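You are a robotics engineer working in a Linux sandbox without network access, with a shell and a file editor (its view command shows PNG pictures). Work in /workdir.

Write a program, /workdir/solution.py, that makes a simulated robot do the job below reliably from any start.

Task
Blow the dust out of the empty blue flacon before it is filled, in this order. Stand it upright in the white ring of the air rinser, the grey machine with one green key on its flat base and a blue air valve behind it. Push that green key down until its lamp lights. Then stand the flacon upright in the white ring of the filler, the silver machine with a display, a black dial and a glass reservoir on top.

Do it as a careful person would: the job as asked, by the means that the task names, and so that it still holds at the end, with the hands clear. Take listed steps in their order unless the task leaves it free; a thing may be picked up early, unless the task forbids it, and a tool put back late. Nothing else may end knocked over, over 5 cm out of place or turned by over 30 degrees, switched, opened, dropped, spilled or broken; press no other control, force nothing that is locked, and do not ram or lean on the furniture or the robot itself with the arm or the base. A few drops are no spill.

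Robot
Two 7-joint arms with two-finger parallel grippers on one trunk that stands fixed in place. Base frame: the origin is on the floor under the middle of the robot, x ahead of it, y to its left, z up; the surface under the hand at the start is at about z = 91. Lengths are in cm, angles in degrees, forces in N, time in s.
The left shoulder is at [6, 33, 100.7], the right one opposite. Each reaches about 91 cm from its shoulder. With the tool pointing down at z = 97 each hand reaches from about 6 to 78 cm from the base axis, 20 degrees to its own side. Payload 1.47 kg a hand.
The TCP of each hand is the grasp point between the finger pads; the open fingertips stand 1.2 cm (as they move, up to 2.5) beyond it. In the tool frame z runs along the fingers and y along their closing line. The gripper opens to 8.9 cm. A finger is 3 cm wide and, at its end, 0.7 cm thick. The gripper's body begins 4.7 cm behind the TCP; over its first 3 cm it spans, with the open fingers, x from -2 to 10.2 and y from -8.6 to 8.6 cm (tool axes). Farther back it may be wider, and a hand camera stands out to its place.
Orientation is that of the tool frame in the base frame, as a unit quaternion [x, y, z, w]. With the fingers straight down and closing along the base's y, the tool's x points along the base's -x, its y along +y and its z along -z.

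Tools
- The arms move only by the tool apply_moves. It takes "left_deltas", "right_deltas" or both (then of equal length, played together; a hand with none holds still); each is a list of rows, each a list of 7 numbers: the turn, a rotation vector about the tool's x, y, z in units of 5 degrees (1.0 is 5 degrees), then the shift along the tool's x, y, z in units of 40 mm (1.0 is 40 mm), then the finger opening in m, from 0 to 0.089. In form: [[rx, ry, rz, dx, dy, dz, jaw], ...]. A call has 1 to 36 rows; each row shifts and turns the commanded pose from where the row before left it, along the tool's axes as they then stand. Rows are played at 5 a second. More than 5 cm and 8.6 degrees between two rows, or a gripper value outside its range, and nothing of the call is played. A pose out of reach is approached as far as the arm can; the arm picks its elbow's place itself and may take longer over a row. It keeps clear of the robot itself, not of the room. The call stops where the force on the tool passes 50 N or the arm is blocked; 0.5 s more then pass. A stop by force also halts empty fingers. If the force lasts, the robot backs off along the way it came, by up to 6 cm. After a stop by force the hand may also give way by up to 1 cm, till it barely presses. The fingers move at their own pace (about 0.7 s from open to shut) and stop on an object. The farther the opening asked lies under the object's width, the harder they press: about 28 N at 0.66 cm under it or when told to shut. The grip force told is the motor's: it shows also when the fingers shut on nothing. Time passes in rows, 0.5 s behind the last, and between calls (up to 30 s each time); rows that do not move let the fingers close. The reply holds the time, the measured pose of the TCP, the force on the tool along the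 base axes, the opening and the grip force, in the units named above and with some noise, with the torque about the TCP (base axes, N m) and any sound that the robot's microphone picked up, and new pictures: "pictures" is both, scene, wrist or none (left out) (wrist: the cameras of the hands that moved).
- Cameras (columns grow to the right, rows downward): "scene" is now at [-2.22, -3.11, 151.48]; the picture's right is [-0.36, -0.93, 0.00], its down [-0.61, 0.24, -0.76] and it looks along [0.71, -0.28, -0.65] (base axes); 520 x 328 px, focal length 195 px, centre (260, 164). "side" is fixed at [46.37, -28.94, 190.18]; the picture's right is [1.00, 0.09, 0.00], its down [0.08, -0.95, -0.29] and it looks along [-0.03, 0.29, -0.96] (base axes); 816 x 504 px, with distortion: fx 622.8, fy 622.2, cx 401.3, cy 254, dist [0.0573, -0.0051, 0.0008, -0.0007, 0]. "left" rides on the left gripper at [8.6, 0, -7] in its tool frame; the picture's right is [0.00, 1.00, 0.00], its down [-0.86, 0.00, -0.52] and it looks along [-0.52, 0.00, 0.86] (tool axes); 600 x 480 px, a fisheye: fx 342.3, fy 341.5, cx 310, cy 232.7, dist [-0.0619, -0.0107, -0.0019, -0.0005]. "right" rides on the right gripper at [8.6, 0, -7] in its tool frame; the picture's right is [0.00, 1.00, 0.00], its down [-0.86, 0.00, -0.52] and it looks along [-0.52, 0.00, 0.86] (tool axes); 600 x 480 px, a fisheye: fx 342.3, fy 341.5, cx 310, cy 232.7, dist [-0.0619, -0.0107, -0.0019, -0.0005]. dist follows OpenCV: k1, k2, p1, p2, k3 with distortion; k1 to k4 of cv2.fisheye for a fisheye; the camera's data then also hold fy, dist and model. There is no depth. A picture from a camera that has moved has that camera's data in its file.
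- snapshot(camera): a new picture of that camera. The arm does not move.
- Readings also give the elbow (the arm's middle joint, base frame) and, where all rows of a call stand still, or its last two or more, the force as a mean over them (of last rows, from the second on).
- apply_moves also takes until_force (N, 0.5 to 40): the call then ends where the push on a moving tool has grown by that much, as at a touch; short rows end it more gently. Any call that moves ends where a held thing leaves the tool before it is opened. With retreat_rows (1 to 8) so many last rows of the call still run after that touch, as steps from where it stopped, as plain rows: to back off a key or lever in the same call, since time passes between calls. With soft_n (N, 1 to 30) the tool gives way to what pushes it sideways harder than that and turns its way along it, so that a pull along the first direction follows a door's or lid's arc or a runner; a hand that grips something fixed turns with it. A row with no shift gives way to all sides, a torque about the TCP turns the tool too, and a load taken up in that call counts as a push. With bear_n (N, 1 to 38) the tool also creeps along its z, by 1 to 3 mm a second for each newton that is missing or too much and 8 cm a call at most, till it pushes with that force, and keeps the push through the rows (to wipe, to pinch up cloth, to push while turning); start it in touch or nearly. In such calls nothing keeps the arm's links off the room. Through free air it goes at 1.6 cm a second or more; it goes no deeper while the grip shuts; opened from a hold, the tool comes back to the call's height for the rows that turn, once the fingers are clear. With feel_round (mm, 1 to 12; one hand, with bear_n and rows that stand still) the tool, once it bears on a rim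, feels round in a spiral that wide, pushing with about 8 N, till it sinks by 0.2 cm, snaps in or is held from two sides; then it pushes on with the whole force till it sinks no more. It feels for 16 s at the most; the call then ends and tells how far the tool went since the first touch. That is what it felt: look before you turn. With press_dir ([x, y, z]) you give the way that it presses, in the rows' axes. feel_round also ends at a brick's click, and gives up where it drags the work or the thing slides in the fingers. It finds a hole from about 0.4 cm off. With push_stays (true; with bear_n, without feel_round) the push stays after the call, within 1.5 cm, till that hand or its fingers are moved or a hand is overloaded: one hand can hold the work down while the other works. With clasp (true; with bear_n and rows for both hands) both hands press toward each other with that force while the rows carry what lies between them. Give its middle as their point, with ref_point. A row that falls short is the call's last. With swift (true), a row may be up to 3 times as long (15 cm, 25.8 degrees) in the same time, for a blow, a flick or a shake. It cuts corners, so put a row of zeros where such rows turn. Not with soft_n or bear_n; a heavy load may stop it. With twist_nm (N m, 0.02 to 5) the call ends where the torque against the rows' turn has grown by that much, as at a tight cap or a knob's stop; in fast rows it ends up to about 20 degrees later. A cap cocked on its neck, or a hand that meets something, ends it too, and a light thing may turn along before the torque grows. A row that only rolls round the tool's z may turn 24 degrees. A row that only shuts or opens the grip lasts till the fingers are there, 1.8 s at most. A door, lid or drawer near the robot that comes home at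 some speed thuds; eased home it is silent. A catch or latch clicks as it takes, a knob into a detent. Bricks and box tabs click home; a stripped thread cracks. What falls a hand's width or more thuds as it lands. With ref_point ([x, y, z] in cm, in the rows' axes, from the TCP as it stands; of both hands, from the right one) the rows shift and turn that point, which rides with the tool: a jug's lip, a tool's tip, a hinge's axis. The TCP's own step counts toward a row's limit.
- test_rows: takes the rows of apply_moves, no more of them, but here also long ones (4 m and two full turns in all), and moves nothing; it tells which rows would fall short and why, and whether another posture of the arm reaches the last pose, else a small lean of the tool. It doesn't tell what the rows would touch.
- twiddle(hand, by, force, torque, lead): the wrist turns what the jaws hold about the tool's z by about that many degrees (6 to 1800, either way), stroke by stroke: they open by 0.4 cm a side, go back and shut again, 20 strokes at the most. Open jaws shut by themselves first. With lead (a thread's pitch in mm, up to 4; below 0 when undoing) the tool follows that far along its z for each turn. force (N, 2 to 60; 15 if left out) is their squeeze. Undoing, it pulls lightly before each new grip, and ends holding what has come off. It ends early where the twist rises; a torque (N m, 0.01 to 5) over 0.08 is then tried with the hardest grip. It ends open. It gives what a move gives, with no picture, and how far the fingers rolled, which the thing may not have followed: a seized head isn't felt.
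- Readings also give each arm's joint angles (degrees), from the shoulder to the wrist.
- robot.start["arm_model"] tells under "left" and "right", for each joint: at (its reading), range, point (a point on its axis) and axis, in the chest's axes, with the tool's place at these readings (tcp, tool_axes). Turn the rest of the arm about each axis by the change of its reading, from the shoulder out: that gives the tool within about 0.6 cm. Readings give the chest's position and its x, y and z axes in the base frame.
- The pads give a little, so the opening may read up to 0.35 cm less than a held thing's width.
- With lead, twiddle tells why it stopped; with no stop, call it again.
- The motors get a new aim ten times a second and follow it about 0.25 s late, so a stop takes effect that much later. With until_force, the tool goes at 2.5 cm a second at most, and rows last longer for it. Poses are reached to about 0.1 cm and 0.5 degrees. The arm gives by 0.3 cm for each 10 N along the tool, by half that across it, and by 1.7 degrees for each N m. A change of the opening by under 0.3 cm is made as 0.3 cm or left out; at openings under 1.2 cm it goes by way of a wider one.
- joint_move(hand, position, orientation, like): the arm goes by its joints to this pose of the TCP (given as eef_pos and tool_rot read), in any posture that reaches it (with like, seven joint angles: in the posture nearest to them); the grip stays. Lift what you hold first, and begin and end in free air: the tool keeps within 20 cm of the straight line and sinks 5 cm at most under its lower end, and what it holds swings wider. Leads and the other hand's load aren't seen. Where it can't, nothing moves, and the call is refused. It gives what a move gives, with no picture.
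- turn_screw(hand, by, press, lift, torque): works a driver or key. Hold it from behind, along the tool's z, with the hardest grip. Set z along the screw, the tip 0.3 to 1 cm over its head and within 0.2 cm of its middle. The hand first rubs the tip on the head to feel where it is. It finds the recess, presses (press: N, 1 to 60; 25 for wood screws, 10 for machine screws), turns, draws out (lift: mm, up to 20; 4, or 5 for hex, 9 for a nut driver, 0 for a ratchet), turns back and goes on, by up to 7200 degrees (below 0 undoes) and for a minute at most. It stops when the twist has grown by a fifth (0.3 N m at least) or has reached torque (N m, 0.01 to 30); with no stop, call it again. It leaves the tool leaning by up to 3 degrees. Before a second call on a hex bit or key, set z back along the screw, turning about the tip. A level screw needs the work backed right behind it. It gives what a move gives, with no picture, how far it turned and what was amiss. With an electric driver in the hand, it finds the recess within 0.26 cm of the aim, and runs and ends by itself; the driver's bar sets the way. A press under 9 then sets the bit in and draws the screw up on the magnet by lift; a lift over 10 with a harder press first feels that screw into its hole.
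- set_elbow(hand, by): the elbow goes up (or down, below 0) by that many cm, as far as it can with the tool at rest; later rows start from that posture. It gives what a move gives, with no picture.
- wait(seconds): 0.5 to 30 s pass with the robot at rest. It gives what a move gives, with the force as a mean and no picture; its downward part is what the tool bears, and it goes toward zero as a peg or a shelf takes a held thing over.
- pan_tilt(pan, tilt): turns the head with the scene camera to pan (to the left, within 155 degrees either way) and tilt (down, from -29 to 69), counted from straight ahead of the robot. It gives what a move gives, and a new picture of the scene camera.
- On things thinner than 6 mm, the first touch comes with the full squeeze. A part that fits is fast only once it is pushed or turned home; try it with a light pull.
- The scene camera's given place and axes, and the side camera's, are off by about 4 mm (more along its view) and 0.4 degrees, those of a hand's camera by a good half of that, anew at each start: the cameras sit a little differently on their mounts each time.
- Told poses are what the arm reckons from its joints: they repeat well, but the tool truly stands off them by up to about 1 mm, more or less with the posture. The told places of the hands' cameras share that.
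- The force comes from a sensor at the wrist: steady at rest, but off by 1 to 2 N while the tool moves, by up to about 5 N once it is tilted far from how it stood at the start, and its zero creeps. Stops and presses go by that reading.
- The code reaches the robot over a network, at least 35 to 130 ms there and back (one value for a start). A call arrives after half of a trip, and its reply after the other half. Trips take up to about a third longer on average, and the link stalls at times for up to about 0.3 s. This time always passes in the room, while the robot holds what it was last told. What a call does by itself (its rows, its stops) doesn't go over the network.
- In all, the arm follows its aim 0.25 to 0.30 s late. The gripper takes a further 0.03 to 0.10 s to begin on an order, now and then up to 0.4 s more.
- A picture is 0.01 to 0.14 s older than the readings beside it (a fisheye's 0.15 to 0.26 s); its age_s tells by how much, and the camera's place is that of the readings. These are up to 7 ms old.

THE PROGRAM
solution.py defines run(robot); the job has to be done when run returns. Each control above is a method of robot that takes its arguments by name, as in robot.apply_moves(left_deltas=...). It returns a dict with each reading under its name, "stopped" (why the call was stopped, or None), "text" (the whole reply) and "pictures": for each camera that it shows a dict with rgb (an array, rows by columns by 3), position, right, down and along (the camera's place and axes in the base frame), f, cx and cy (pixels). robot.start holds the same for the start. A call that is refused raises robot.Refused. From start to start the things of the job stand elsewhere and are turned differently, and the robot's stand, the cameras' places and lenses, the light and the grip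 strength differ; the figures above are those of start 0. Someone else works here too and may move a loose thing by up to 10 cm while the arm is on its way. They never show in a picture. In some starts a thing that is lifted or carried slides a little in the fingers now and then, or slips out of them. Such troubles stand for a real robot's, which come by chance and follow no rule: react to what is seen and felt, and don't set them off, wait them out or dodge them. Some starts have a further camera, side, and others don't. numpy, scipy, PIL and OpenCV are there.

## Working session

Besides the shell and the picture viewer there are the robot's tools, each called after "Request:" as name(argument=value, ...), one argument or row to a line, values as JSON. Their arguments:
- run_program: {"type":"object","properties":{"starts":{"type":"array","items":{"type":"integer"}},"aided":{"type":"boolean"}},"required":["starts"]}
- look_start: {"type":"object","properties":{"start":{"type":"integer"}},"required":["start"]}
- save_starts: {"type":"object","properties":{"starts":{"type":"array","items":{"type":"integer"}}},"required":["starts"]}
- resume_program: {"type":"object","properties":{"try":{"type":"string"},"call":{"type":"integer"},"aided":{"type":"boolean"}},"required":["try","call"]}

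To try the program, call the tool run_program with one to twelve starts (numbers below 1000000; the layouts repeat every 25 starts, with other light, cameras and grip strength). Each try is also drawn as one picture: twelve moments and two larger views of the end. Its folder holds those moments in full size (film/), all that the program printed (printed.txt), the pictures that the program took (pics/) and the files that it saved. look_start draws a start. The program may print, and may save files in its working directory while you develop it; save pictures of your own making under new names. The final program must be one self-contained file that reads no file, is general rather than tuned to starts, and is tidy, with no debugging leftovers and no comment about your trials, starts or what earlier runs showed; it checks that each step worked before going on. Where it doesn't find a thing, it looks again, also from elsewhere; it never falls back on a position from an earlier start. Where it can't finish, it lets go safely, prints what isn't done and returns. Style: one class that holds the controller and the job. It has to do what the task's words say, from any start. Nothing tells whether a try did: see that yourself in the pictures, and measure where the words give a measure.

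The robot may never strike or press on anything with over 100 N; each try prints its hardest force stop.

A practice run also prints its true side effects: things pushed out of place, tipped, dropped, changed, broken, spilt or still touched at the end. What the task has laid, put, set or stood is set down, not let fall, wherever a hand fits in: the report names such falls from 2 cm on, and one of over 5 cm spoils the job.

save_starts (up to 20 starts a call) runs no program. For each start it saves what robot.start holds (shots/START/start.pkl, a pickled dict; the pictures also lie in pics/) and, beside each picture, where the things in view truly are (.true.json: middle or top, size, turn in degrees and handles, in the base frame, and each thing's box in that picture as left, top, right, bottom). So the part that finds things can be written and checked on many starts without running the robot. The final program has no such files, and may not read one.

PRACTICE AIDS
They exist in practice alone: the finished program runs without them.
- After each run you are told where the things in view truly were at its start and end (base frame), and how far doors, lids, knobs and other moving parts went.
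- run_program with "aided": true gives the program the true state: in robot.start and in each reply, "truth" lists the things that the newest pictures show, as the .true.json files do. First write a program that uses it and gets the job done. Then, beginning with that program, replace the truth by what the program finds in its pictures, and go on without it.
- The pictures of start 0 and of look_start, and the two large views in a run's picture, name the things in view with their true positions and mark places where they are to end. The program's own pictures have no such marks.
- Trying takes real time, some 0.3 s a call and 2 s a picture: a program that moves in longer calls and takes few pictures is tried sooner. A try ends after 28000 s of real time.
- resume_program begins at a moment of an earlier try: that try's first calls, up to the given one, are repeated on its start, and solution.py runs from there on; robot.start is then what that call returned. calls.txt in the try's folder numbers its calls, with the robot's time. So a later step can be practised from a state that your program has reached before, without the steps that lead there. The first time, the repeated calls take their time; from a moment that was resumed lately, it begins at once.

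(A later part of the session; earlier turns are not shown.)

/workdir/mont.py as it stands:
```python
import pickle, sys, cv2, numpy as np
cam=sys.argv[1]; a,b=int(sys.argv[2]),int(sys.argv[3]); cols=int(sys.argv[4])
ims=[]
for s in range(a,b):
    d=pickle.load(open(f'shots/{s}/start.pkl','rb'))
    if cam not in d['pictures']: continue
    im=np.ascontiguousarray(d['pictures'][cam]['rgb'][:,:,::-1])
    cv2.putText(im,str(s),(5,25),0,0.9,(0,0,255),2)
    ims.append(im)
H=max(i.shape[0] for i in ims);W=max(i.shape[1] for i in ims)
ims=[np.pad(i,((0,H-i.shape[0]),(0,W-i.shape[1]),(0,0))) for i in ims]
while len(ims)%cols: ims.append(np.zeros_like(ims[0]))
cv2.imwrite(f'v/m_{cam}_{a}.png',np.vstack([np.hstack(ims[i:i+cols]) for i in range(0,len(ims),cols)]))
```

View /workdir/v/m_scene_0.png

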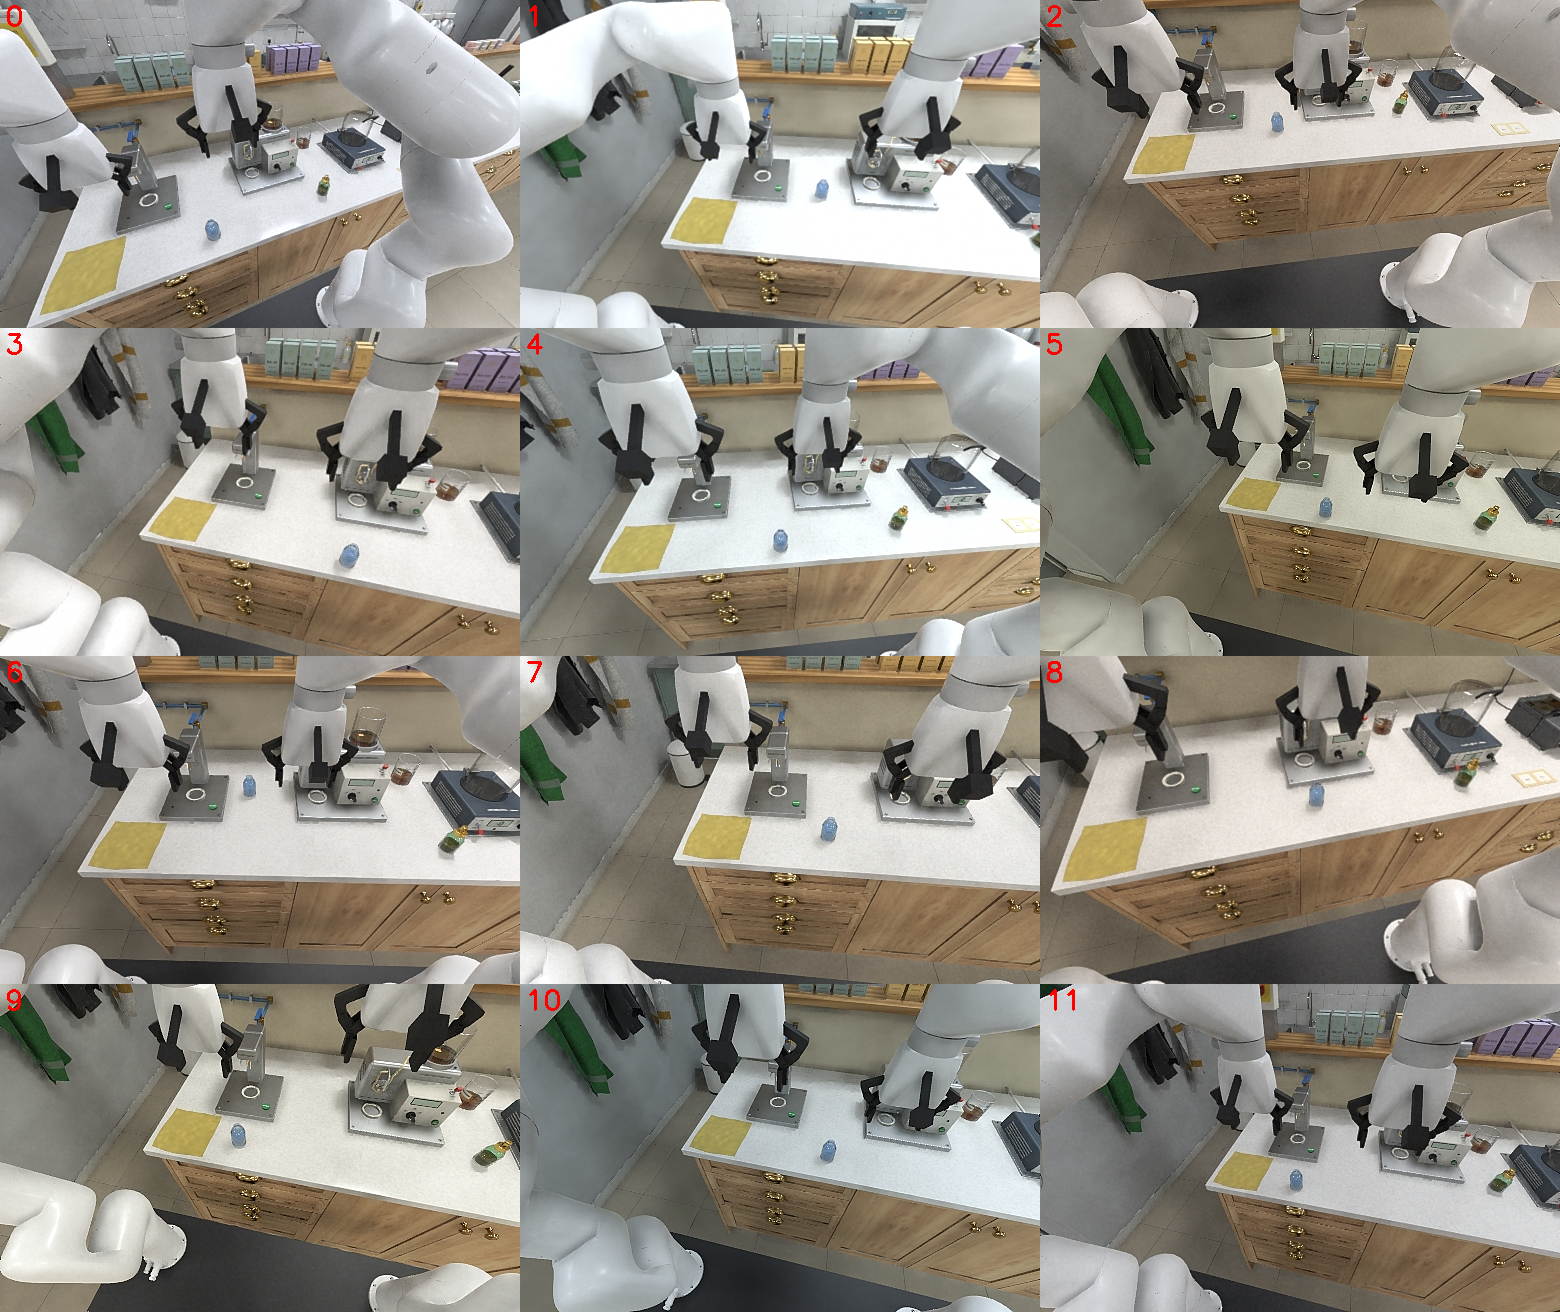

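View /workdir/v/m_right_0.png

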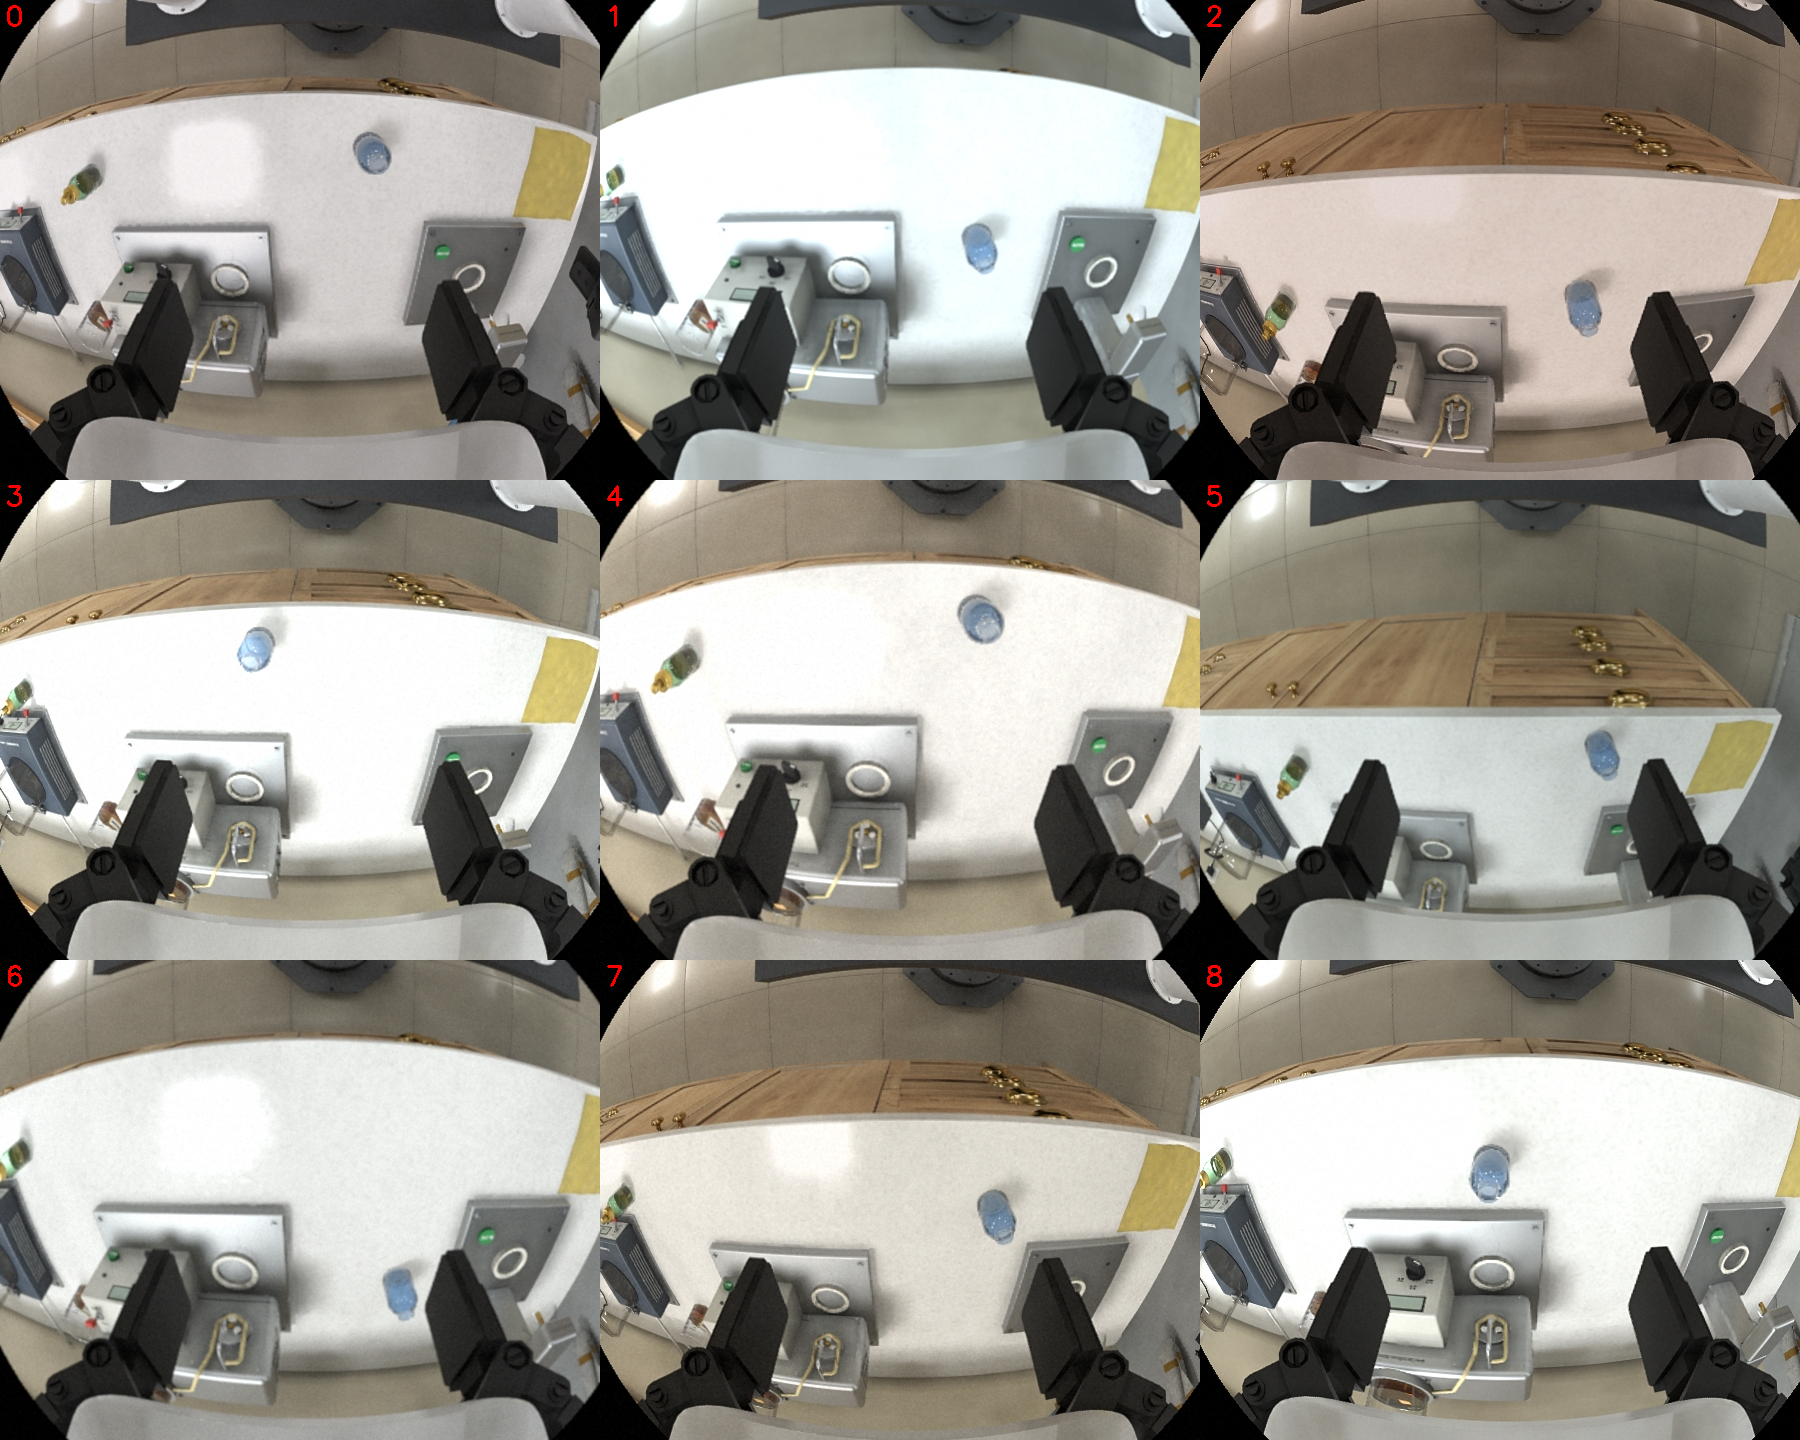

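```bash
cd /workdir; cat > truth.py <<'E'
import pickle, json, glob
import numpy as np
def load(s):
    d=pickle.load(open(f'/workdir/shots/{s}/start.pkl','rb'))
    things=[]
    for f in sorted(glob.glob(f'/workdir/shots/{s}/pics/*.true.json')):
        for t in json.load(open(f))['things']:
            t={k:v for k,v in t.items() if k!='box'}
            if t not in things: things.append(t)
    T={}
    sp=[t for t in things if t['name']=='spray head']
    for t in things:
        n=t['name']
        if n=='flacon' and sp and np.allclose(t['centre'][:2],sp[0]['centre'][:2],atol=0.3): n='green'
        if n in T: n+='2'
        T[n]=t
    return d,T
if __name__=='__main__':
    for s in range(25):
        d,T=load(s)
        r=np.array(T['air rinser nest']['top'])
        print(s,r[:2],{n:(T[n]['centre'][:2],np.round(np.array(T[n]['centre'])-r,1)[:2].tolist()) for n in T if n in('flacon','green','flacon2')})
E
python3 truth.py; python3 - <<'E'
import sys; sys.path.insert(0,'/workdir')
from truth import *
d,T=load(4)
for k,v in T.items(): print(v)
E
```

```text
0 [57. 18.] {'flacon': ([35.4, -1.8], [-21.6, -19.8])}
1 [57. 13.] {'flacon': ([51.4, -9.4], [-5.6, -22.4])}
2 [72. 23.] {'flacon': ([59.8, -0.3], [-12.2, -23.3])}
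3 [62. 23.] {'flacon': ([37.8, -14.0], [-24.2, -37.0])}
4 [62. 23.] {'flacon': ([38.6, -4.5], [-23.4, -27.5]), 'green': ([43.0, -43.6], [-19.0, -66.6])}
5 [77. 18.] {'flacon': ([52.3, 4.8], [-24.7, -13.2])}
6 [62. 23.] {'flacon': ([65.6, 5.0], [3.6, -18.0])}
7 [67.  8.] {'flacon': ([49.7, -8.7], [-17.3, -16.7])}
8 [62. 23.] {'flacon': ([45.5, -17.6], [-16.5, -40.6])}
9 [57. 18.] {'flacon': ([37.0, 16.9], [-20.0, -1.1])}
10 [67. 18.] {'flacon': ([46.0, -3.6], [-21.0, -21.6])}
11 [67. 18.] {'flacon': ([44.3, 13.3], [-22.7, -4.7])}
12 [52. 18.] {'flacon': ([34.1, -36.5], [-17.9, -54.5])}
13 [62. 18.] {'flacon': ([45.2, -31.5], [-16.8, -49.5])}
14 [67. 18.] {'flacon': ([67.8, -3.9], [0.8, -21.9]), 'green': ([48.0, -49.0], [-19.0, -67.0])}
15 [57. 28.] {'flacon': ([43.0, -15.9], [-14.0, -43.9])}
16 [57. 28.] {'flacon': ([42.0, 14.1], [-15.0, -13.9]), 'green': ([38.0, -29.6], [-19.0, -57.6])}
17 [67. 18.] {'flacon': ([53.0, 6.5], [-14.0, -11.5]), 'green': ([48.0, -39.5], [-19.0, -57.5])}
18 [67. 18.] {'flacon': ([54.3, -2.0], [-12.7, -20.0])}
19 [52. 23.] {'flacon': ([39.5, -14.9], [-12.5, -37.9])}
20 [57. 23.] {'flacon': ([31.2, -12.2], [-25.8, -35.2])}
21 [62. 23.] {'flacon': ([48.9, -8.8], [-13.1, -31.8])}
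22 [67. 18.] {'flacon': ([52.5, -4.5], [-14.5, -22.5])}
23 [77. 18.] {'flacon': ([55.6, 8.0], [-21.4, -10.0])}
24 [62. 18.] {'flacon': ([66.6, -8.3], [4.6, -26.3])}
{'name': 'flacon', 'centre': [38.6, -4.5, 94.9], 'size': [4.4, 4.4, 7.8], 'yaw': 105.0, 'tilt': 0, 'foot_top_z': [91.0, 98.8]}
{'name': 'air rinser nest', 'top': [62.0, 23.0, 93.0], 'size': [4.9, 4.9], 'yaw': -90.0}
{'name': 'blow key of the air rinser', 'centre': [56.5, 16.4, 93.4], 'handles': [[56.5, 16.4, 93.8]], 'moves': 'slides', 'axis': [0.0, 0.0, -1.0], 'now': -0.0, 'shut_open': [0.0, 0.3]}
{'name': 'filler nest', 'top': [62.0, -18.0, 93.0], 'size': [4.9, 4.9], 'yaw': -90.0}
{'name': 'dose dial of the flacon filler', 'centre': [57.9, -27.8, 97.2], 'handles': [[57.2, -27.8, 97.2]], 'moves': 'turns', 'axis': [1.0, 0.0, 0.0], 'pivot': [59.0, -27.8, 97.2], 'now': 0.0, 'shut_open': [0.0, 120.0]}
{'name': 'power switch of the flacon filler', 'centre': [61.6, -36.0, 105.9], 'handles': [[61.4, -36.0, 106.4]], 'moves': 'turns', 'axis': [0.0, 1.0, 0.0], 'pivot': [62.5, -36.0, 104.0], 'now': -0.0, 'shut_open': [0.0, 50.0]}
{'name': 'spray head', 'centre': [43.0, -43.6, 99.4], 'size': [2.8, 2.8, 2.8], 'yaw': 90.0, 'tilt': 0, 'foot_top_z': [98.0, 100.8]}
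{'name': 'fill key of the flacon filler', 'centre': [58.6, -35.5, 95.8], 'handles': [[58.2, -35.5, 95.8]], 'moves': 'slides', 'axis': [1.0, 0.0, 0.0], 'now': -0.0, 'shut_open': [0.0, 0.3]}
{'name': 'flacon', 'centre': [43.0, -43.6, 94.9], 'size': [4.4, 4.4, 7.8], 'yaw': 90.0, 'tilt': 0, 'foot_top_z': [91.0, 98.8]}
```

```bash
cd /workdir; python3 mont.py side 0 6 2; python3 - <<'E'
import cv2
a=cv2.imread('shots/9/pics/000_scene.png')
cv2.imwrite('v/a.png',cv2.resize(a[0:200,180:520],None,fx=4,fy=4,interpolation=cv2.INTER_CUBIC))
E
```

```text
(no output)
```

View /workdir/v/m_side_0.png

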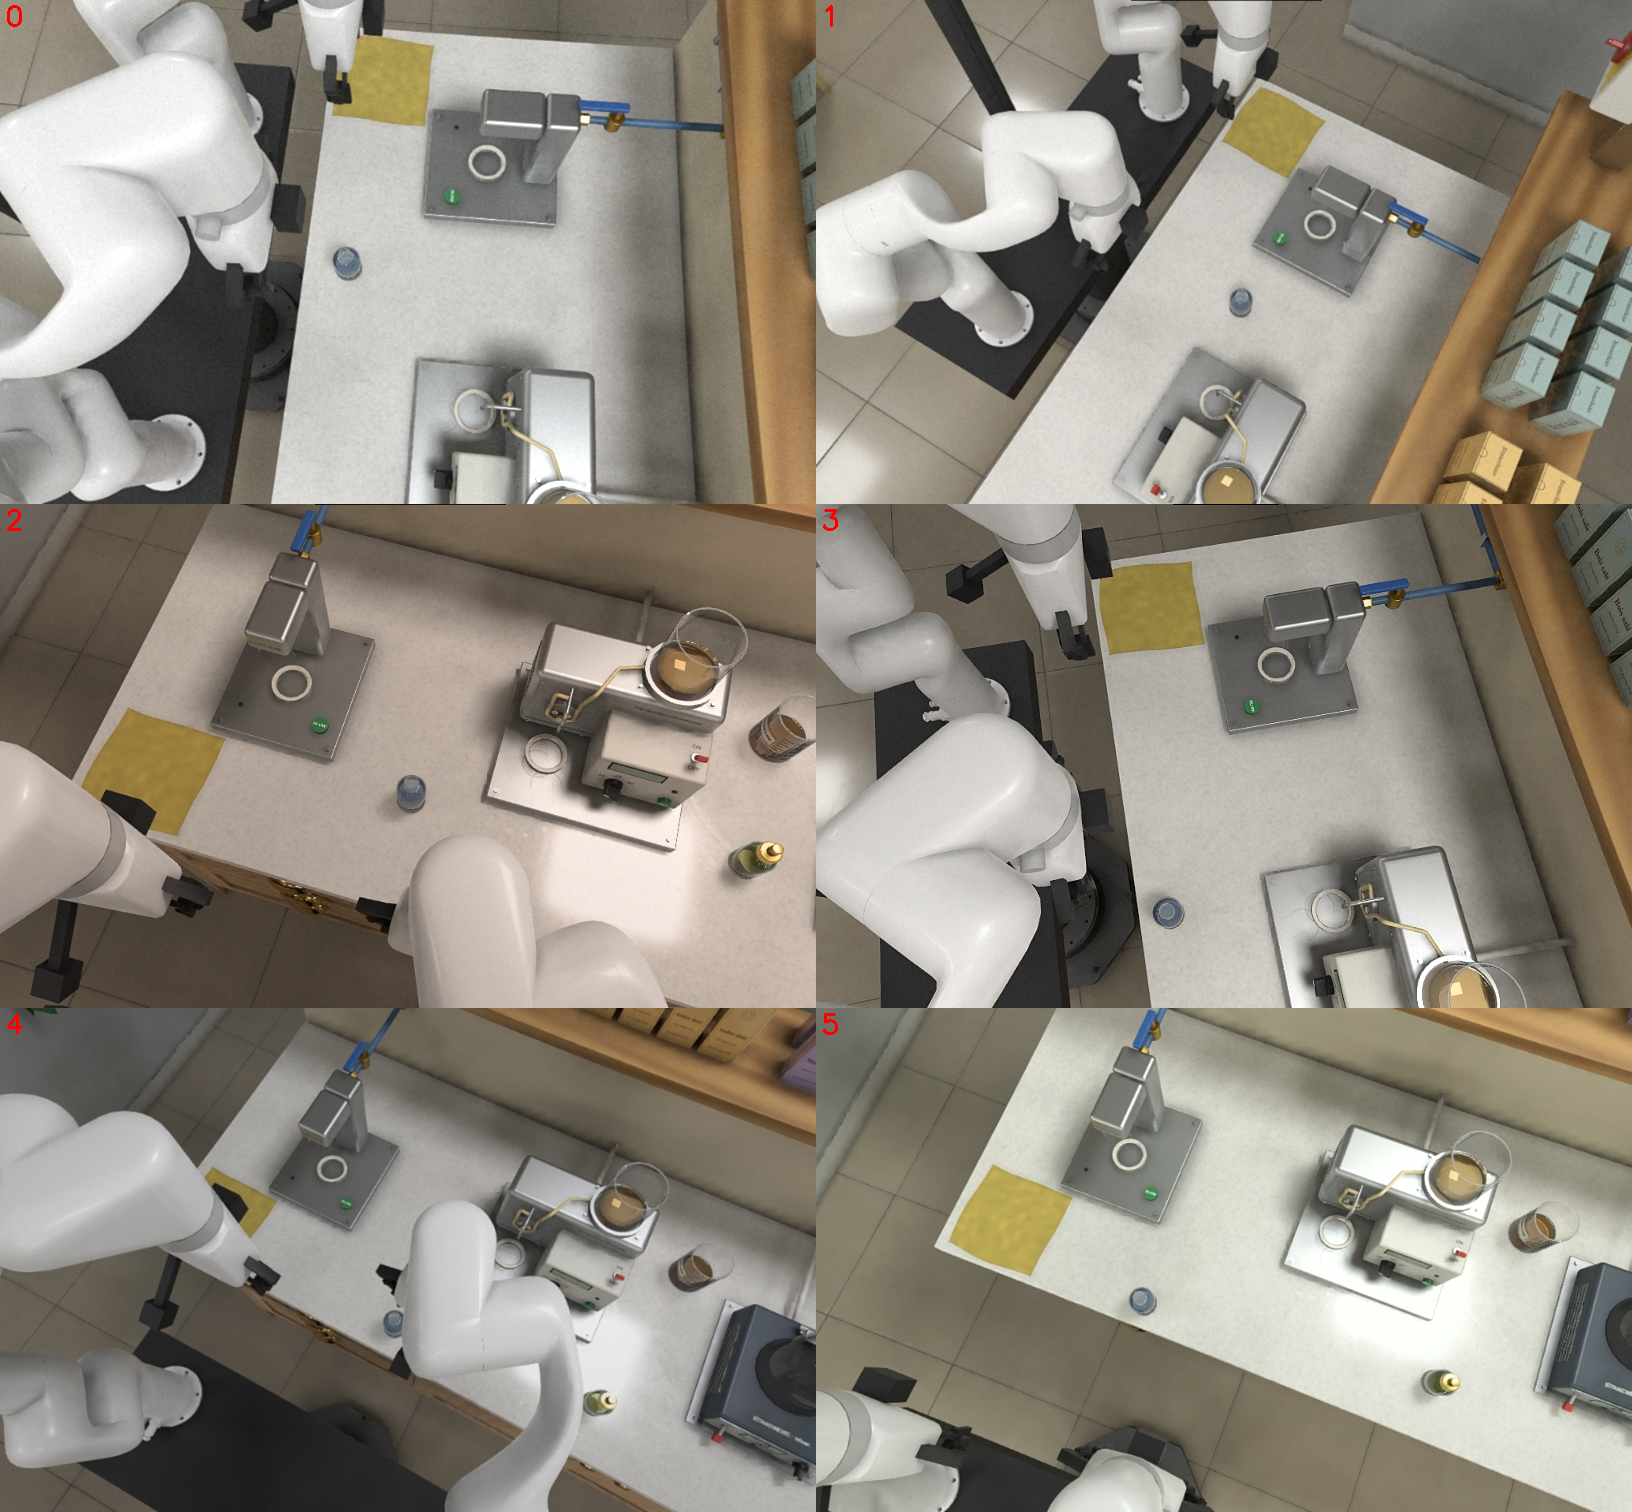

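View /workdir/v/a.png

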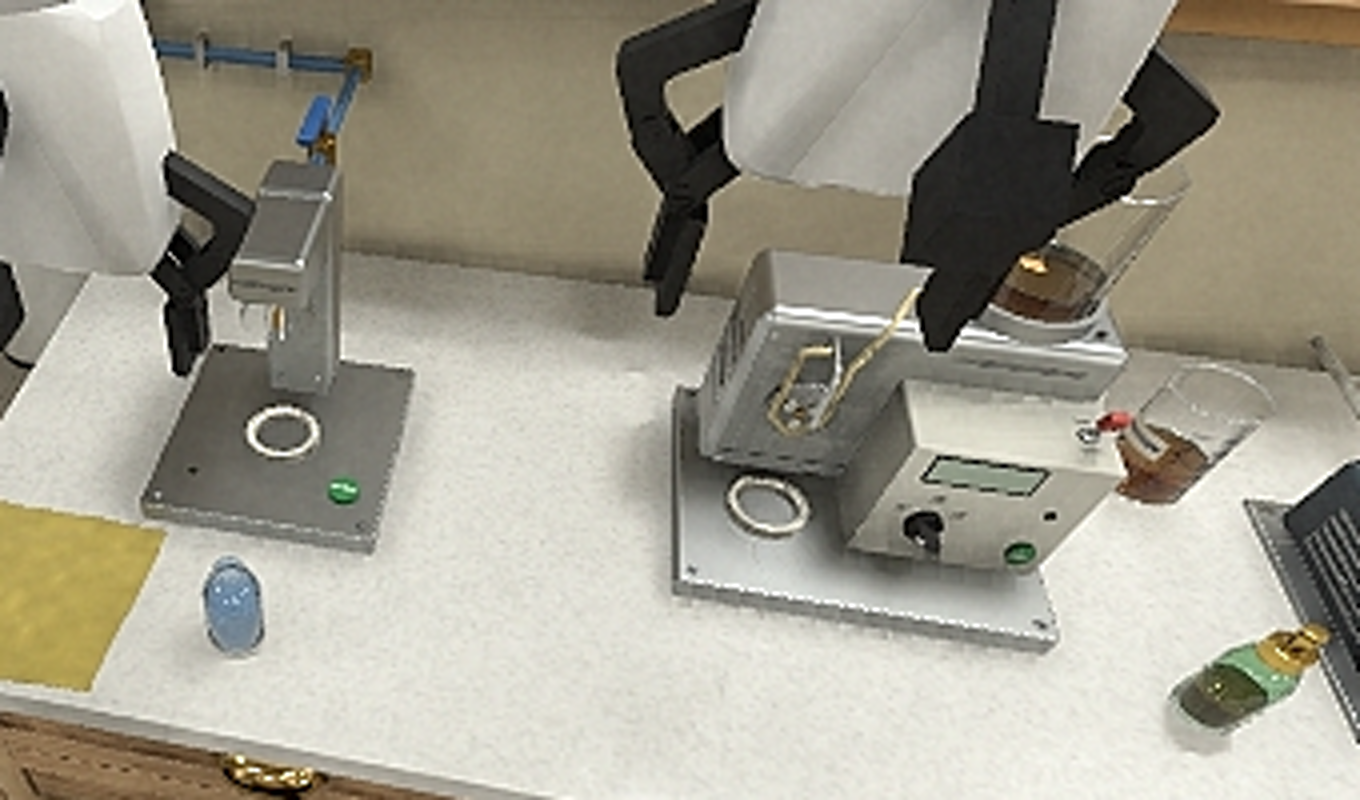

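```bash
cd /workdir; cat > devbase.py <<'E'
import numpy as np, cv2, pickle
from scipy.spatial.transform import Rotation as Rot
def frame(heading, lean, roll=0):
    h,a=np.radians(heading),np.radians(lean)
    z=np.array([np.sin(a)*np.cos(h),np.sin(a)*np.sin(h),-np.cos(a)])
    y=np.array([-np.sin(h),np.cos(h),0])
    return np.column_stack([np.cross(y,z),y,z])@Rot.from_euler('z',roll,degrees=True).as_matrix()
class Dev:
    def __init__(s,robot):
        s.r=robot; s.now=robot.start; s.jaw={'left':.089,'right':.089}; s.log=[]
    def pose(s,h):
        return np.array(s.now[h+'_eef_pos']),Rot.from_quat(s.now[h+'_tool_rot']).as_matrix()
    def go(s,h,p,R=None,jaw=None,step=3.5,**kw):
        p0,R0=s.pose(h)
        if R is None: R=R0
        if jaw is not None: s.jaw[h]=jaw
        p=np.array(p,float)
        rv=Rot.from_matrix(R0.T@R).as_rotvec()
        n=int(max(1,np.ceil(np.linalg.norm(p-p0)/step),np.ceil(np.degrees(np.linalg.norm(rv))/6)))
        rows=[];Rk=R0
        for k in range(n):
            rows.append([*(np.degrees(rv)/n/5),*(Rk.T@(p-p0)/n/4),s.jaw[h]])
            Rk=Rk@Rot.from_rotvec(rv/n).as_matrix()
        rows+= [[0]*6+[s.jaw[h]]]*2
        rows=[[float(x) for x in r] for r in rows]
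        for i in range(0,len(rows),36):
            s.now=s.r.apply_moves(**{h+'_deltas':rows[i:i+36]},**kw)
            if s.now['stopped']: break
        p1,R1=s.pose(h)
        print(h,'goal',np.round(p,2),'at',p1,'angerr %.1f'%np.degrees(Rot.from_matrix(R1.T@R).magnitude()),'J',s.now[h+'_joint angles'],'F',s.now[h+'_ft_force'],'open',s.now[h+'_opening'],s.now['stopped'])
    def snap(s,cam,tag=''):
        r=s.r.snapshot(camera=cam)
        s.log.append((tag,cam,r['pictures'][cam],{k:v for k,v in s.now.items() if k!='pictures'}))
        return r
    def save(s):
        pickle.dump(s.log,open('log.pkl','wb'))
E
cat > ex1.py <<'E'
def run(robot):
    d=Dev(robot)
    d.go('left',[28,40,122]); 
    d.go('right',[34,-23,115],frame(0,30)); d.snap('right','fil_high')
    d.go('right',[42,-23,105],frame(0,55)); r=d.snap('right','fil_front'); print(r.keys(), r['text'])
    d.go('right',[42,-23,112],frame(0,55))
    d.go('right',[50,0,112],frame(60,55))
    d.go('right',[52,2,105],frame(70,55)); d.snap('right','rin_side')
    d.go('right',[50,0,114],frame(60,55))
    d.go('right',[35,-12,117],frame(90,59))
    d.go('left',[35,14,110],frame(0,0)); d.snap('right','grip_side_open')
    d.go('left',[35,14,110],frame(0,0),jaw=0); d.go('left',[35,14,110],frame(0,0)); d.snap('right','grip_side_shut')
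    d.go('left',[35,14,110],frame(-90,0)); d.snap('right','grip_front_shut')
    for j in (.044,.06,.089):
        d.go('left',[35,14,110],frame(-90,0),jaw=j); d.go('left',[35,14,110],frame(-90,0)); d.snap('right','grip_front_%g'%j)
    d.go('left',[35,14,115],frame(0,0))
    d.go('right',[30,-42,122],frame(0,0))
    d.go('left',[42,18,112],frame(0,55))
    d.go('left',[42,18,105],frame(0,55)); d.snap('left','rin_front')
    d.go('left',[42,18,114],frame(0,55))
    d.go('left',[48,-5,114],frame(-60,55))
    d.go('left',[51,-8,105],frame(-70,55)); d.snap('left','fil_side')
    d.go('left',[48,-5,114],frame(-60,55))
    d.go('left',[24,-2,116],frame(0,45))
    d.go('left',[27,-2,100],frame(0,45)); d.snap('left','flacon_side')
    d.snap('side'); d.snap('scene')
    d.save()
E
cat devbase.py ex1.py > solution.py
```

```text
(no output)
```

Request:
run_program(
  starts=[0],
  aided=true,
)

```text
start 0: the program ran to its end; ended at 64 s after 42 calls; force stops 0; side effects: none; picture: runs/003_start0/film.png
truly, at the start (base frame, cm): flacon middle [35.4, -1.8, 94.9], turned -24.0 degrees; air rinser nest top [57.0, 18.0, 93.0], turned -90.0 degrees; blow key of the air rinser middle [51.5, 11.4, 93.4], slid to -0.0 (shut 0.0, open 0.3); filler nest top [57.0, -23.0, 93.0], turned -90.0 degrees; polishing cloth middle [37.7, 34.2, 91.1], its own corners [[46.0, 25.4, 91.1], [46.6, 42.1, 91.2], [29.9, 42.8, 91.1], [29.3, 26.1, 91.2]], 100% lying open; air valve of the air rinser middle [70.8, 18.0, 113.5], turned to 90.0 degrees (shut 0.0, open 90.0); dose dial of the flacon filler middle [52.9, -32.8, 97.2], turned to 0.0 degrees (shut 0.0, open 120.0)
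truly, at the end (base frame, cm): flacon middle [41.8, 5.6, 94.9], turned -30.0 degrees; air rinser nest top [57.0, 18.0, 93.0], turned -90.0 degrees; blow key of the air rinser middle [51.5, 11.4, 93.4], slid to -0.0 (shut 0.0, open 0.3); filler nest top [57.0, -23.0, 93.0], turned -90.0 degrees; spray head middle [38.0, -46.0, 99.4], turned 90.0 degrees; flacon middle [38.0, -46.0, 94.9], turned 90.0 degrees; power switch of the flacon filler middle [56.6, -41.0, 105.9], turned to -0.0 degrees (shut 0.0, open 50.0); dose dial of the flacon filler middle [52.9, -32.8, 97.2], turned to 0.0 degrees (shut 0.0, open 120.0); fill key of the flacon filler middle [53.6, -40.5, 95.8], slid to -0.0 (shut 0.0, open 0.3); top left bottling bench drawer middle [52.7, 13.6, 78.7], slid to 0.0 (shut 0.0, open 47.5); polishing cloth middle [37.7, 34.2, 91.1], its own corners [[46.0, 25.4, 91.1], [46.5, 42.1, 91.2], [29.8, 42.8, 91.1], [29.3, 26.1, 91.2]], 100% lying open; pump switch of the vacuum tester middle [42.5, -68.5, 94.2], turned to -0.0 degrees (shut 0.0, open 50.0)
truly, parts that move: blow key of the air rinser slides from 0 (shut) to 3 (open) mm: -0 at the start, -0 to -0 on the way, -0 at the end; air valve of the air rinser turns from 0 (shut) to 90 (open) degrees: 90 at the start, 90 to 90 on the way, 90 at the end; dose dial of the flacon filler turns from 0 (shut) to 120 (open) degrees: 0 at the start, 0 to 0 on the way, 0 at the end; power switch of the flacon filler turns from 0 (shut) to 50 (open) degrees: -0 at the start, -0 to -0 on the way, -0 at the end; fill key of the flacon filler slides from 0 (shut) to 3 (open) mm: -0 at the start, -0 to -0 on the way, -0 at the end; top left bottling bench drawer slides from 0 (shut) to 475 (open) mm: 0 at the start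, 0 to 0 on the way, 0 at the end; second left bottling bench drawer slides from 0 (shut) to 475 (open) mm: 0 at the start, 0 to 0 on the way, 0 at the end; pump switch of the vacuum tester turns from 0 (shut) to 50 (open) degrees: -0 at the start, -0 to -0 on the way, -0 at the end
10.] at [ 35.03  14.04 110.02] angerr 0.4 J [145.6, -79.9, -40.7, 111.8, -55.6, 128.6, -175.8] F [-0.3, 0.2, 0.2] open 4.39 None
left goal [ 35.  14. 110.] at [ 35.    13.93 110.  ] angerr 0.2 J [145.6, -79.7, -40.9, 111.8, -55.5, 128.4, -175.3] F [-0.2, 0.2, 0.0] open 4.39 None
left goal [ 35.  14. 110.] at [ 34.96  14.07 110.01] angerr 0.4 J [145.5, -79.4, -40.9, 111.9, -55.4, 128.7, -175.3] F [-0.1, 0.1, -0.1] open 6.01 None
left goal [ 35.  14. 110.] at [ 35.    13.93 109.99] angerr 0.7 J [145.8, -79.6, -41.1, 111.4, -55.2, 128.6, -175.8] F [0.0, 0.2, 0.0] open 6.01 None
left goal [ 35.  14. 110.] at [ 34.97  14.05 110.  ] angerr 0.6 J [145.3, -79.4, -40.9, 112.0, -55.5, 128.5, -175.2] F [-0.3, 0.3, 0.0] open 8.88 None
left goal [ 35.  14. 110.] at [ 35.06  14.02 110.  ] angerr 0.4 J [145.5, -79.6, -41.0, 111.6, -55.3, 128.4, -175.8] F [-0.4, 0.1, 0.0] open 8.88 None
left goal [ 35.  14. 115.] at [ 34.96  13.95 114.99] angerr 0.2 J [129.6, -58.0, -45.1, 104.9, -42.2, 116.1, -100.3] F [-0.1, 0.3, 0.0] open 8.88 None
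right goal [ 30. -42. 122.] at [ 29.87 -42.02 122.04] angerr 0.4 J [81.0, -61.0, -29.7, 98.6, -36.1, 132.7, -140.4] F [0.0, 0.1, -0.1] open 8.88 None
left goal [ 42.  18. 112.] at [ 41.99  17.95 111.93] angerr 0.3 J [110.4, -76.5, -34.8, 149.0, -90.5, 99.5, -98.4] F [-0.3, 1.0, 0.3] open 8.88 None
left goal [ 42.  18. 105.] at [ 42.01  18.06 105.05] angerr 0.4 J [106.4, -81.6, -42.9, 159.1, -98.4, 95.5, -94.5] F [-0.2, 1.2, 0.1] open 8.88 None
left goal [ 42.  18. 114.] at [ 41.97  17.98 114.01] angerr 0.3 J [111.3, -74.9, -32.8, 145.8, -88.8, 100.5, -99.8] F [0.1, 1.3, 0.1] open 8.88 None
left goal [ 48.  -5. 114.] at [ 48.1   -5.   114.06] angerr 0.3 J [142.1, -86.0, -57.4, 121.1, -94.4, 66.2, -150.9] F [-0.7, 0.8, -0.4] open 8.88 None
left goal [ 51.  -8. 105.] at [ 49.43  -6.53 110.22] angerr 5.3 J [142.1, -87.5, -63.8, 120.3, -94.8, 59.6, -158.0] F [-0.5, 0.6, -0.3] open 8.88 stopped in row 3 (left hand): the arm was blocked (forearm on something outside); the commanded pose is now the measured one
left goal [ 48.  -5. 114.] at [ 48.01  -4.96 113.97] angerr 0.3 J [140.5, -83.7, -58.6, 121.1, -92.3, 63.5, -151.0] F [-0.5, 0.8, -0.4] open 8.88 None
left goal [ 24.  -2. 116.] at [ 23.94  -2.09 116.  ] angerr 0.2 J [145.9, -34.5, -38.0, 117.7, -63.3, 106.6, -74.0] F [-0.1, 1.1, 0.0] open 8.88 None
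left goal [ 27.  -2. 100.] at [26.97 -1.99 99.96] angerr 0.3 J [144.5, -36.1, -52.1, 138.5, -71.5, 88.5, -60.7] F [0.0, 1.0, 0.2] open 8.88 None
```

```bash
cd /workdir; ls runs/003_start0 runs/003_start0/*/; head -c 5000 runs/003_start0/printed.txt
```

```text
runs/003_start0:
calls.txt
film
film.png
log.pkl
pics
printed.txt
solution.py

runs/003_start0/film/:
00_0s.png
01_7s.png
02_14s.png
03_21s.png
04_28s.png
05_33s.png
06_40s.png
07_48s.png
08_54s.png
09_61s.png
10_64s.png
11_64s.png

runs/003_start0/pics/:
000_left.json
000_left.png
000_right.json
000_right.png
000_scene.json
000_scene.png
000_side.json
000_side.png
003_right.json
003_right.png
006_right.json
006_right.png
011_right.json
011_right.png
016_right.json
016_right.png
019_right.json
019_right.png
022_right.json
022_right.png
025_right.json
025_right.png
029_right.json
029_right.png
032_right.json
032_right.png
039_left.json
039_left.png
044_left.json
044_left.png
049_left.json
049_left.png
050_side.json
050_side.png
051_scene.json
051_scene.png
left goal [ 28.  40. 122.] at [ 28.    40.05 121.92] angerr 0.2 J [46.3, -48.1, -25.2, 104.7, -21.3, 118.9, -161.7] F [-0.2, 0.2, -0.2] open 8.88 None
right goal [ 34. -23. 115.] at [ 34.   -22.94 114.98] angerr 0.2 J [35.2, -55.9, -2.3, 138.9, -18.8, 72.1, -144.5] F [0.2, 0.2, 0.0] open 8.88 None
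right goal [ 42. -23. 105.] at [ 41.99 -23.03 105.05] angerr 0.4 J [15.4, -54.5, 0.3, 168.0, -45.5, 17.3, -126.8] F [0.5, 0.2, -0.3] open 8.88 None
dict_keys(['stopped', 'text', 'taken', 'truth', 'pictures']) taken
right goal [ 42. -23. 112.] at [ 42.01 -22.95 111.94] angerr 0.2 J [23.1, -56.6, -1.9, 158.4, -39.3, 30.8, -133.1] F [0.3, -0.1, -0.2] open 8.88 None
right goal [ 50.   0. 112.] at [ 5.0000e+01 -2.0000e-02  1.1196e+02] angerr 0.4 J [110.0, -45.0, -68.5, 128.9, -47.6, 21.2, -174.4] F [0.0, -0.2, 0.2] open 8.88 None
right goal [ 52.   2. 105.] at [ 52.06   2.03 105.34] angerr 0.3 J [128.2, -75.3, -77.3, 122.9, -75.2, 37.2, -174.9] F [0.5, -0.1, 0.2] open 8.88 None
right goal [ 50.   0. 114.] at [ 4.996e+01 -5.000e-02  1.136e+02] angerr 0.5 J [121.6, -66.3, -65.4, 124.0, -71.3, 41.6, -161.6] F [0.2, -0.1, -0.2] open 8.88 None
right goal [ 35. -12. 117.] at [ 42.27  -6.19 116.73] angerr 15.9 J [122.1, -92.4, -48.4, 131.2, -68.0, 65.7, -174.8] F [0.5, -0.3, -0.3] open 8.88 stopped in row 5 (right hand): the arm was blocked (forearm on something outside); the commanded pose is now the measured one
left goal [ 35.  14. 110.] at [ 34.98  13.97 110.05] angerr 0.1 J [53.7, -26.2, -15.3, 119.0, -6.8, 86.4, -139.7] F [-0.4, 0.5, -0.2] open 8.88 None
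left goal [ 35.  14. 110.] at [ 34.96  14.01 109.96] angerr 0.1 J [53.7, -26.2, -15.3, 119.2, -6.8, 86.3, -139.7] F [-0.1, 0.4, -0.1] open 0.0 None
left goal [ 35.  14. 110.] at [ 34.95  14.   110.05] angerr 0.1 J [53.7, -26.2, -15.3, 119.0, -6.8, 86.5, -139.7] F [-0.1, 0.3, -0.1] open 0.0 None
left goal [ 35.  14. 110.] at [ 35.03  14.02 110.01] angerr 0.5 J [145.5, -79.8, -40.8, 111.8, -55.6, 128.5, -175.2] F [-0.2, 0.3, 0.0] open 0.0 None
left goal [ 35.  14. 110.] at [ 35.03  14.04 110.02] angerr 0.4 J [145.6, -79.9, -40.7, 111.8, -55.6, 128.6, -175.8] F [-0.3, 0.2, 0.2] open 4.39 None
left goal [ 35.  14. 110.] at [ 35.    13.93 110.  ] angerr 0.2 J [145.6, -79.7, -40.9, 111.8, -55.5, 128.4, -175.3] F [-0.2, 0.2, 0.0] open 4.39 None
left goal [ 35.  14. 110.] at [ 34.96  14.07 110.01] angerr 0.4 J [145.5, -79.4, -40.9, 111.9, -55.4, 128.7, -175.3] F [-0.1, 0.1, -0.1] open 6.01 None
left goal [ 35.  14. 110.] at [ 35.    13.93 109.99] angerr 0.7 J [145.8, -79.6, -41.1, 111.4, -55.2, 128.6, -175.8] F [0.0, 0.2, 0.0] open 6.01 None
left goal [ 35.  14. 110.] at [ 34.97  14.05 110.  ] angerr 0.6 J [145.3, -79.4, -40.9, 112.0, -55.5, 128.5, -175.2] F [-0.3, 0.3, 0.0] open 8.88 None
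left goal [ 35.  14. 110.] at [ 35.06  14.02 110.  ] angerr 0.4 J [145.5, -79.6, -41.0, 111.6, -55.3, 128.4, -175.8] F [-0.4, 0.1, 0.0] open 8.88 None
left goal [ 35.  14. 115.] at [ 34.96  13.95 114.99] angerr 0.2 J [129.6, -58.0, -45.1, 104.9, -42.2, 116.1, -100.3] F [-0.1, 0.3, 0.0] open 8.88 None
right goal [ 30. -42. 122.] at [ 29.87 -42.02 122.04] angerr 0.4 J [81.0, -61.0, -29.7, 98.6, -36.1, 132.7, -140.4] F [0.0, 0.1, -0.1] open 8.88 None
left goal [ 42.  18. 112.] at [ 41.99  17.95 111.93] angerr 0.3 J [110.4, -76.5, -34.8, 149.0, -90.5, 99.5, -98.4] F [-0.3, 1.0, 0.3] open 8.88 None
left goal [ 42.  18. 105.] at [ 42.01  18.06 105.05] angerr 0.4 J [106.4, -81.6, -42.9, 159.1, -98.4, 95.5, -94.5] F [-0.2, 1.2, 0.1] open 8.88 None
left goal [ 42.  18. 114.] at [ 41.97  17.98 114.01] angerr 0.3 J [111.3, -74.9, -32.8, 145.8, -88.8, 100.5, -99.8] F [0.1, 1.3, 0.1] open 8.88 None
left goal [ 48.  -5. 114.] at [ 48.1   -5.   114.06] angerr 0.3 J [142.1, -86.0, -57.4, 121.1, -94.4, 66.2, -150.9] F [-0.7, 0.8, -0.4] open 8.88 None
left goal [ 51.  -8. 105.] at [ 49.43  -6.53 110.22] angerr 5.3 J [142.1, -87.5, -63.8, 120.3, -94.8, 59.6, -158.0] F [-0.5, 0.6, -0.3] open 8.88 stopped in row 3 (left hand): the arm was blocked (forearm on something outside); the commanded pose is now the measured one
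left goal [ 48.  -5. 114.] at [ 48.01  -4.96 113.97] angerr 0.3 J [140.5, -83.7, -58.6, 121.1, -92.3, 63.5, -151.0] F [-0.5, 0.8, -0.4] open 8.88 None
left goal [ 24.  -2. 116.] at [ 23.94  -2.09 116.  ] angerr 0.2 J [145.9, -34.5, -38.0, 117.7, -63.3, 106.6, -74.0] F [-0.1, 1.1, 0.0] open 8.88 None
left goal [ 27.  -2. 100.] at [26.97 -1.99 99.96] angerr 0.3 J [144.5, -36.1, -52.1, 138.5, -71.5, 88.5, -60.7] F [0.0, 1.0, 0.2] open 8.88 None
```

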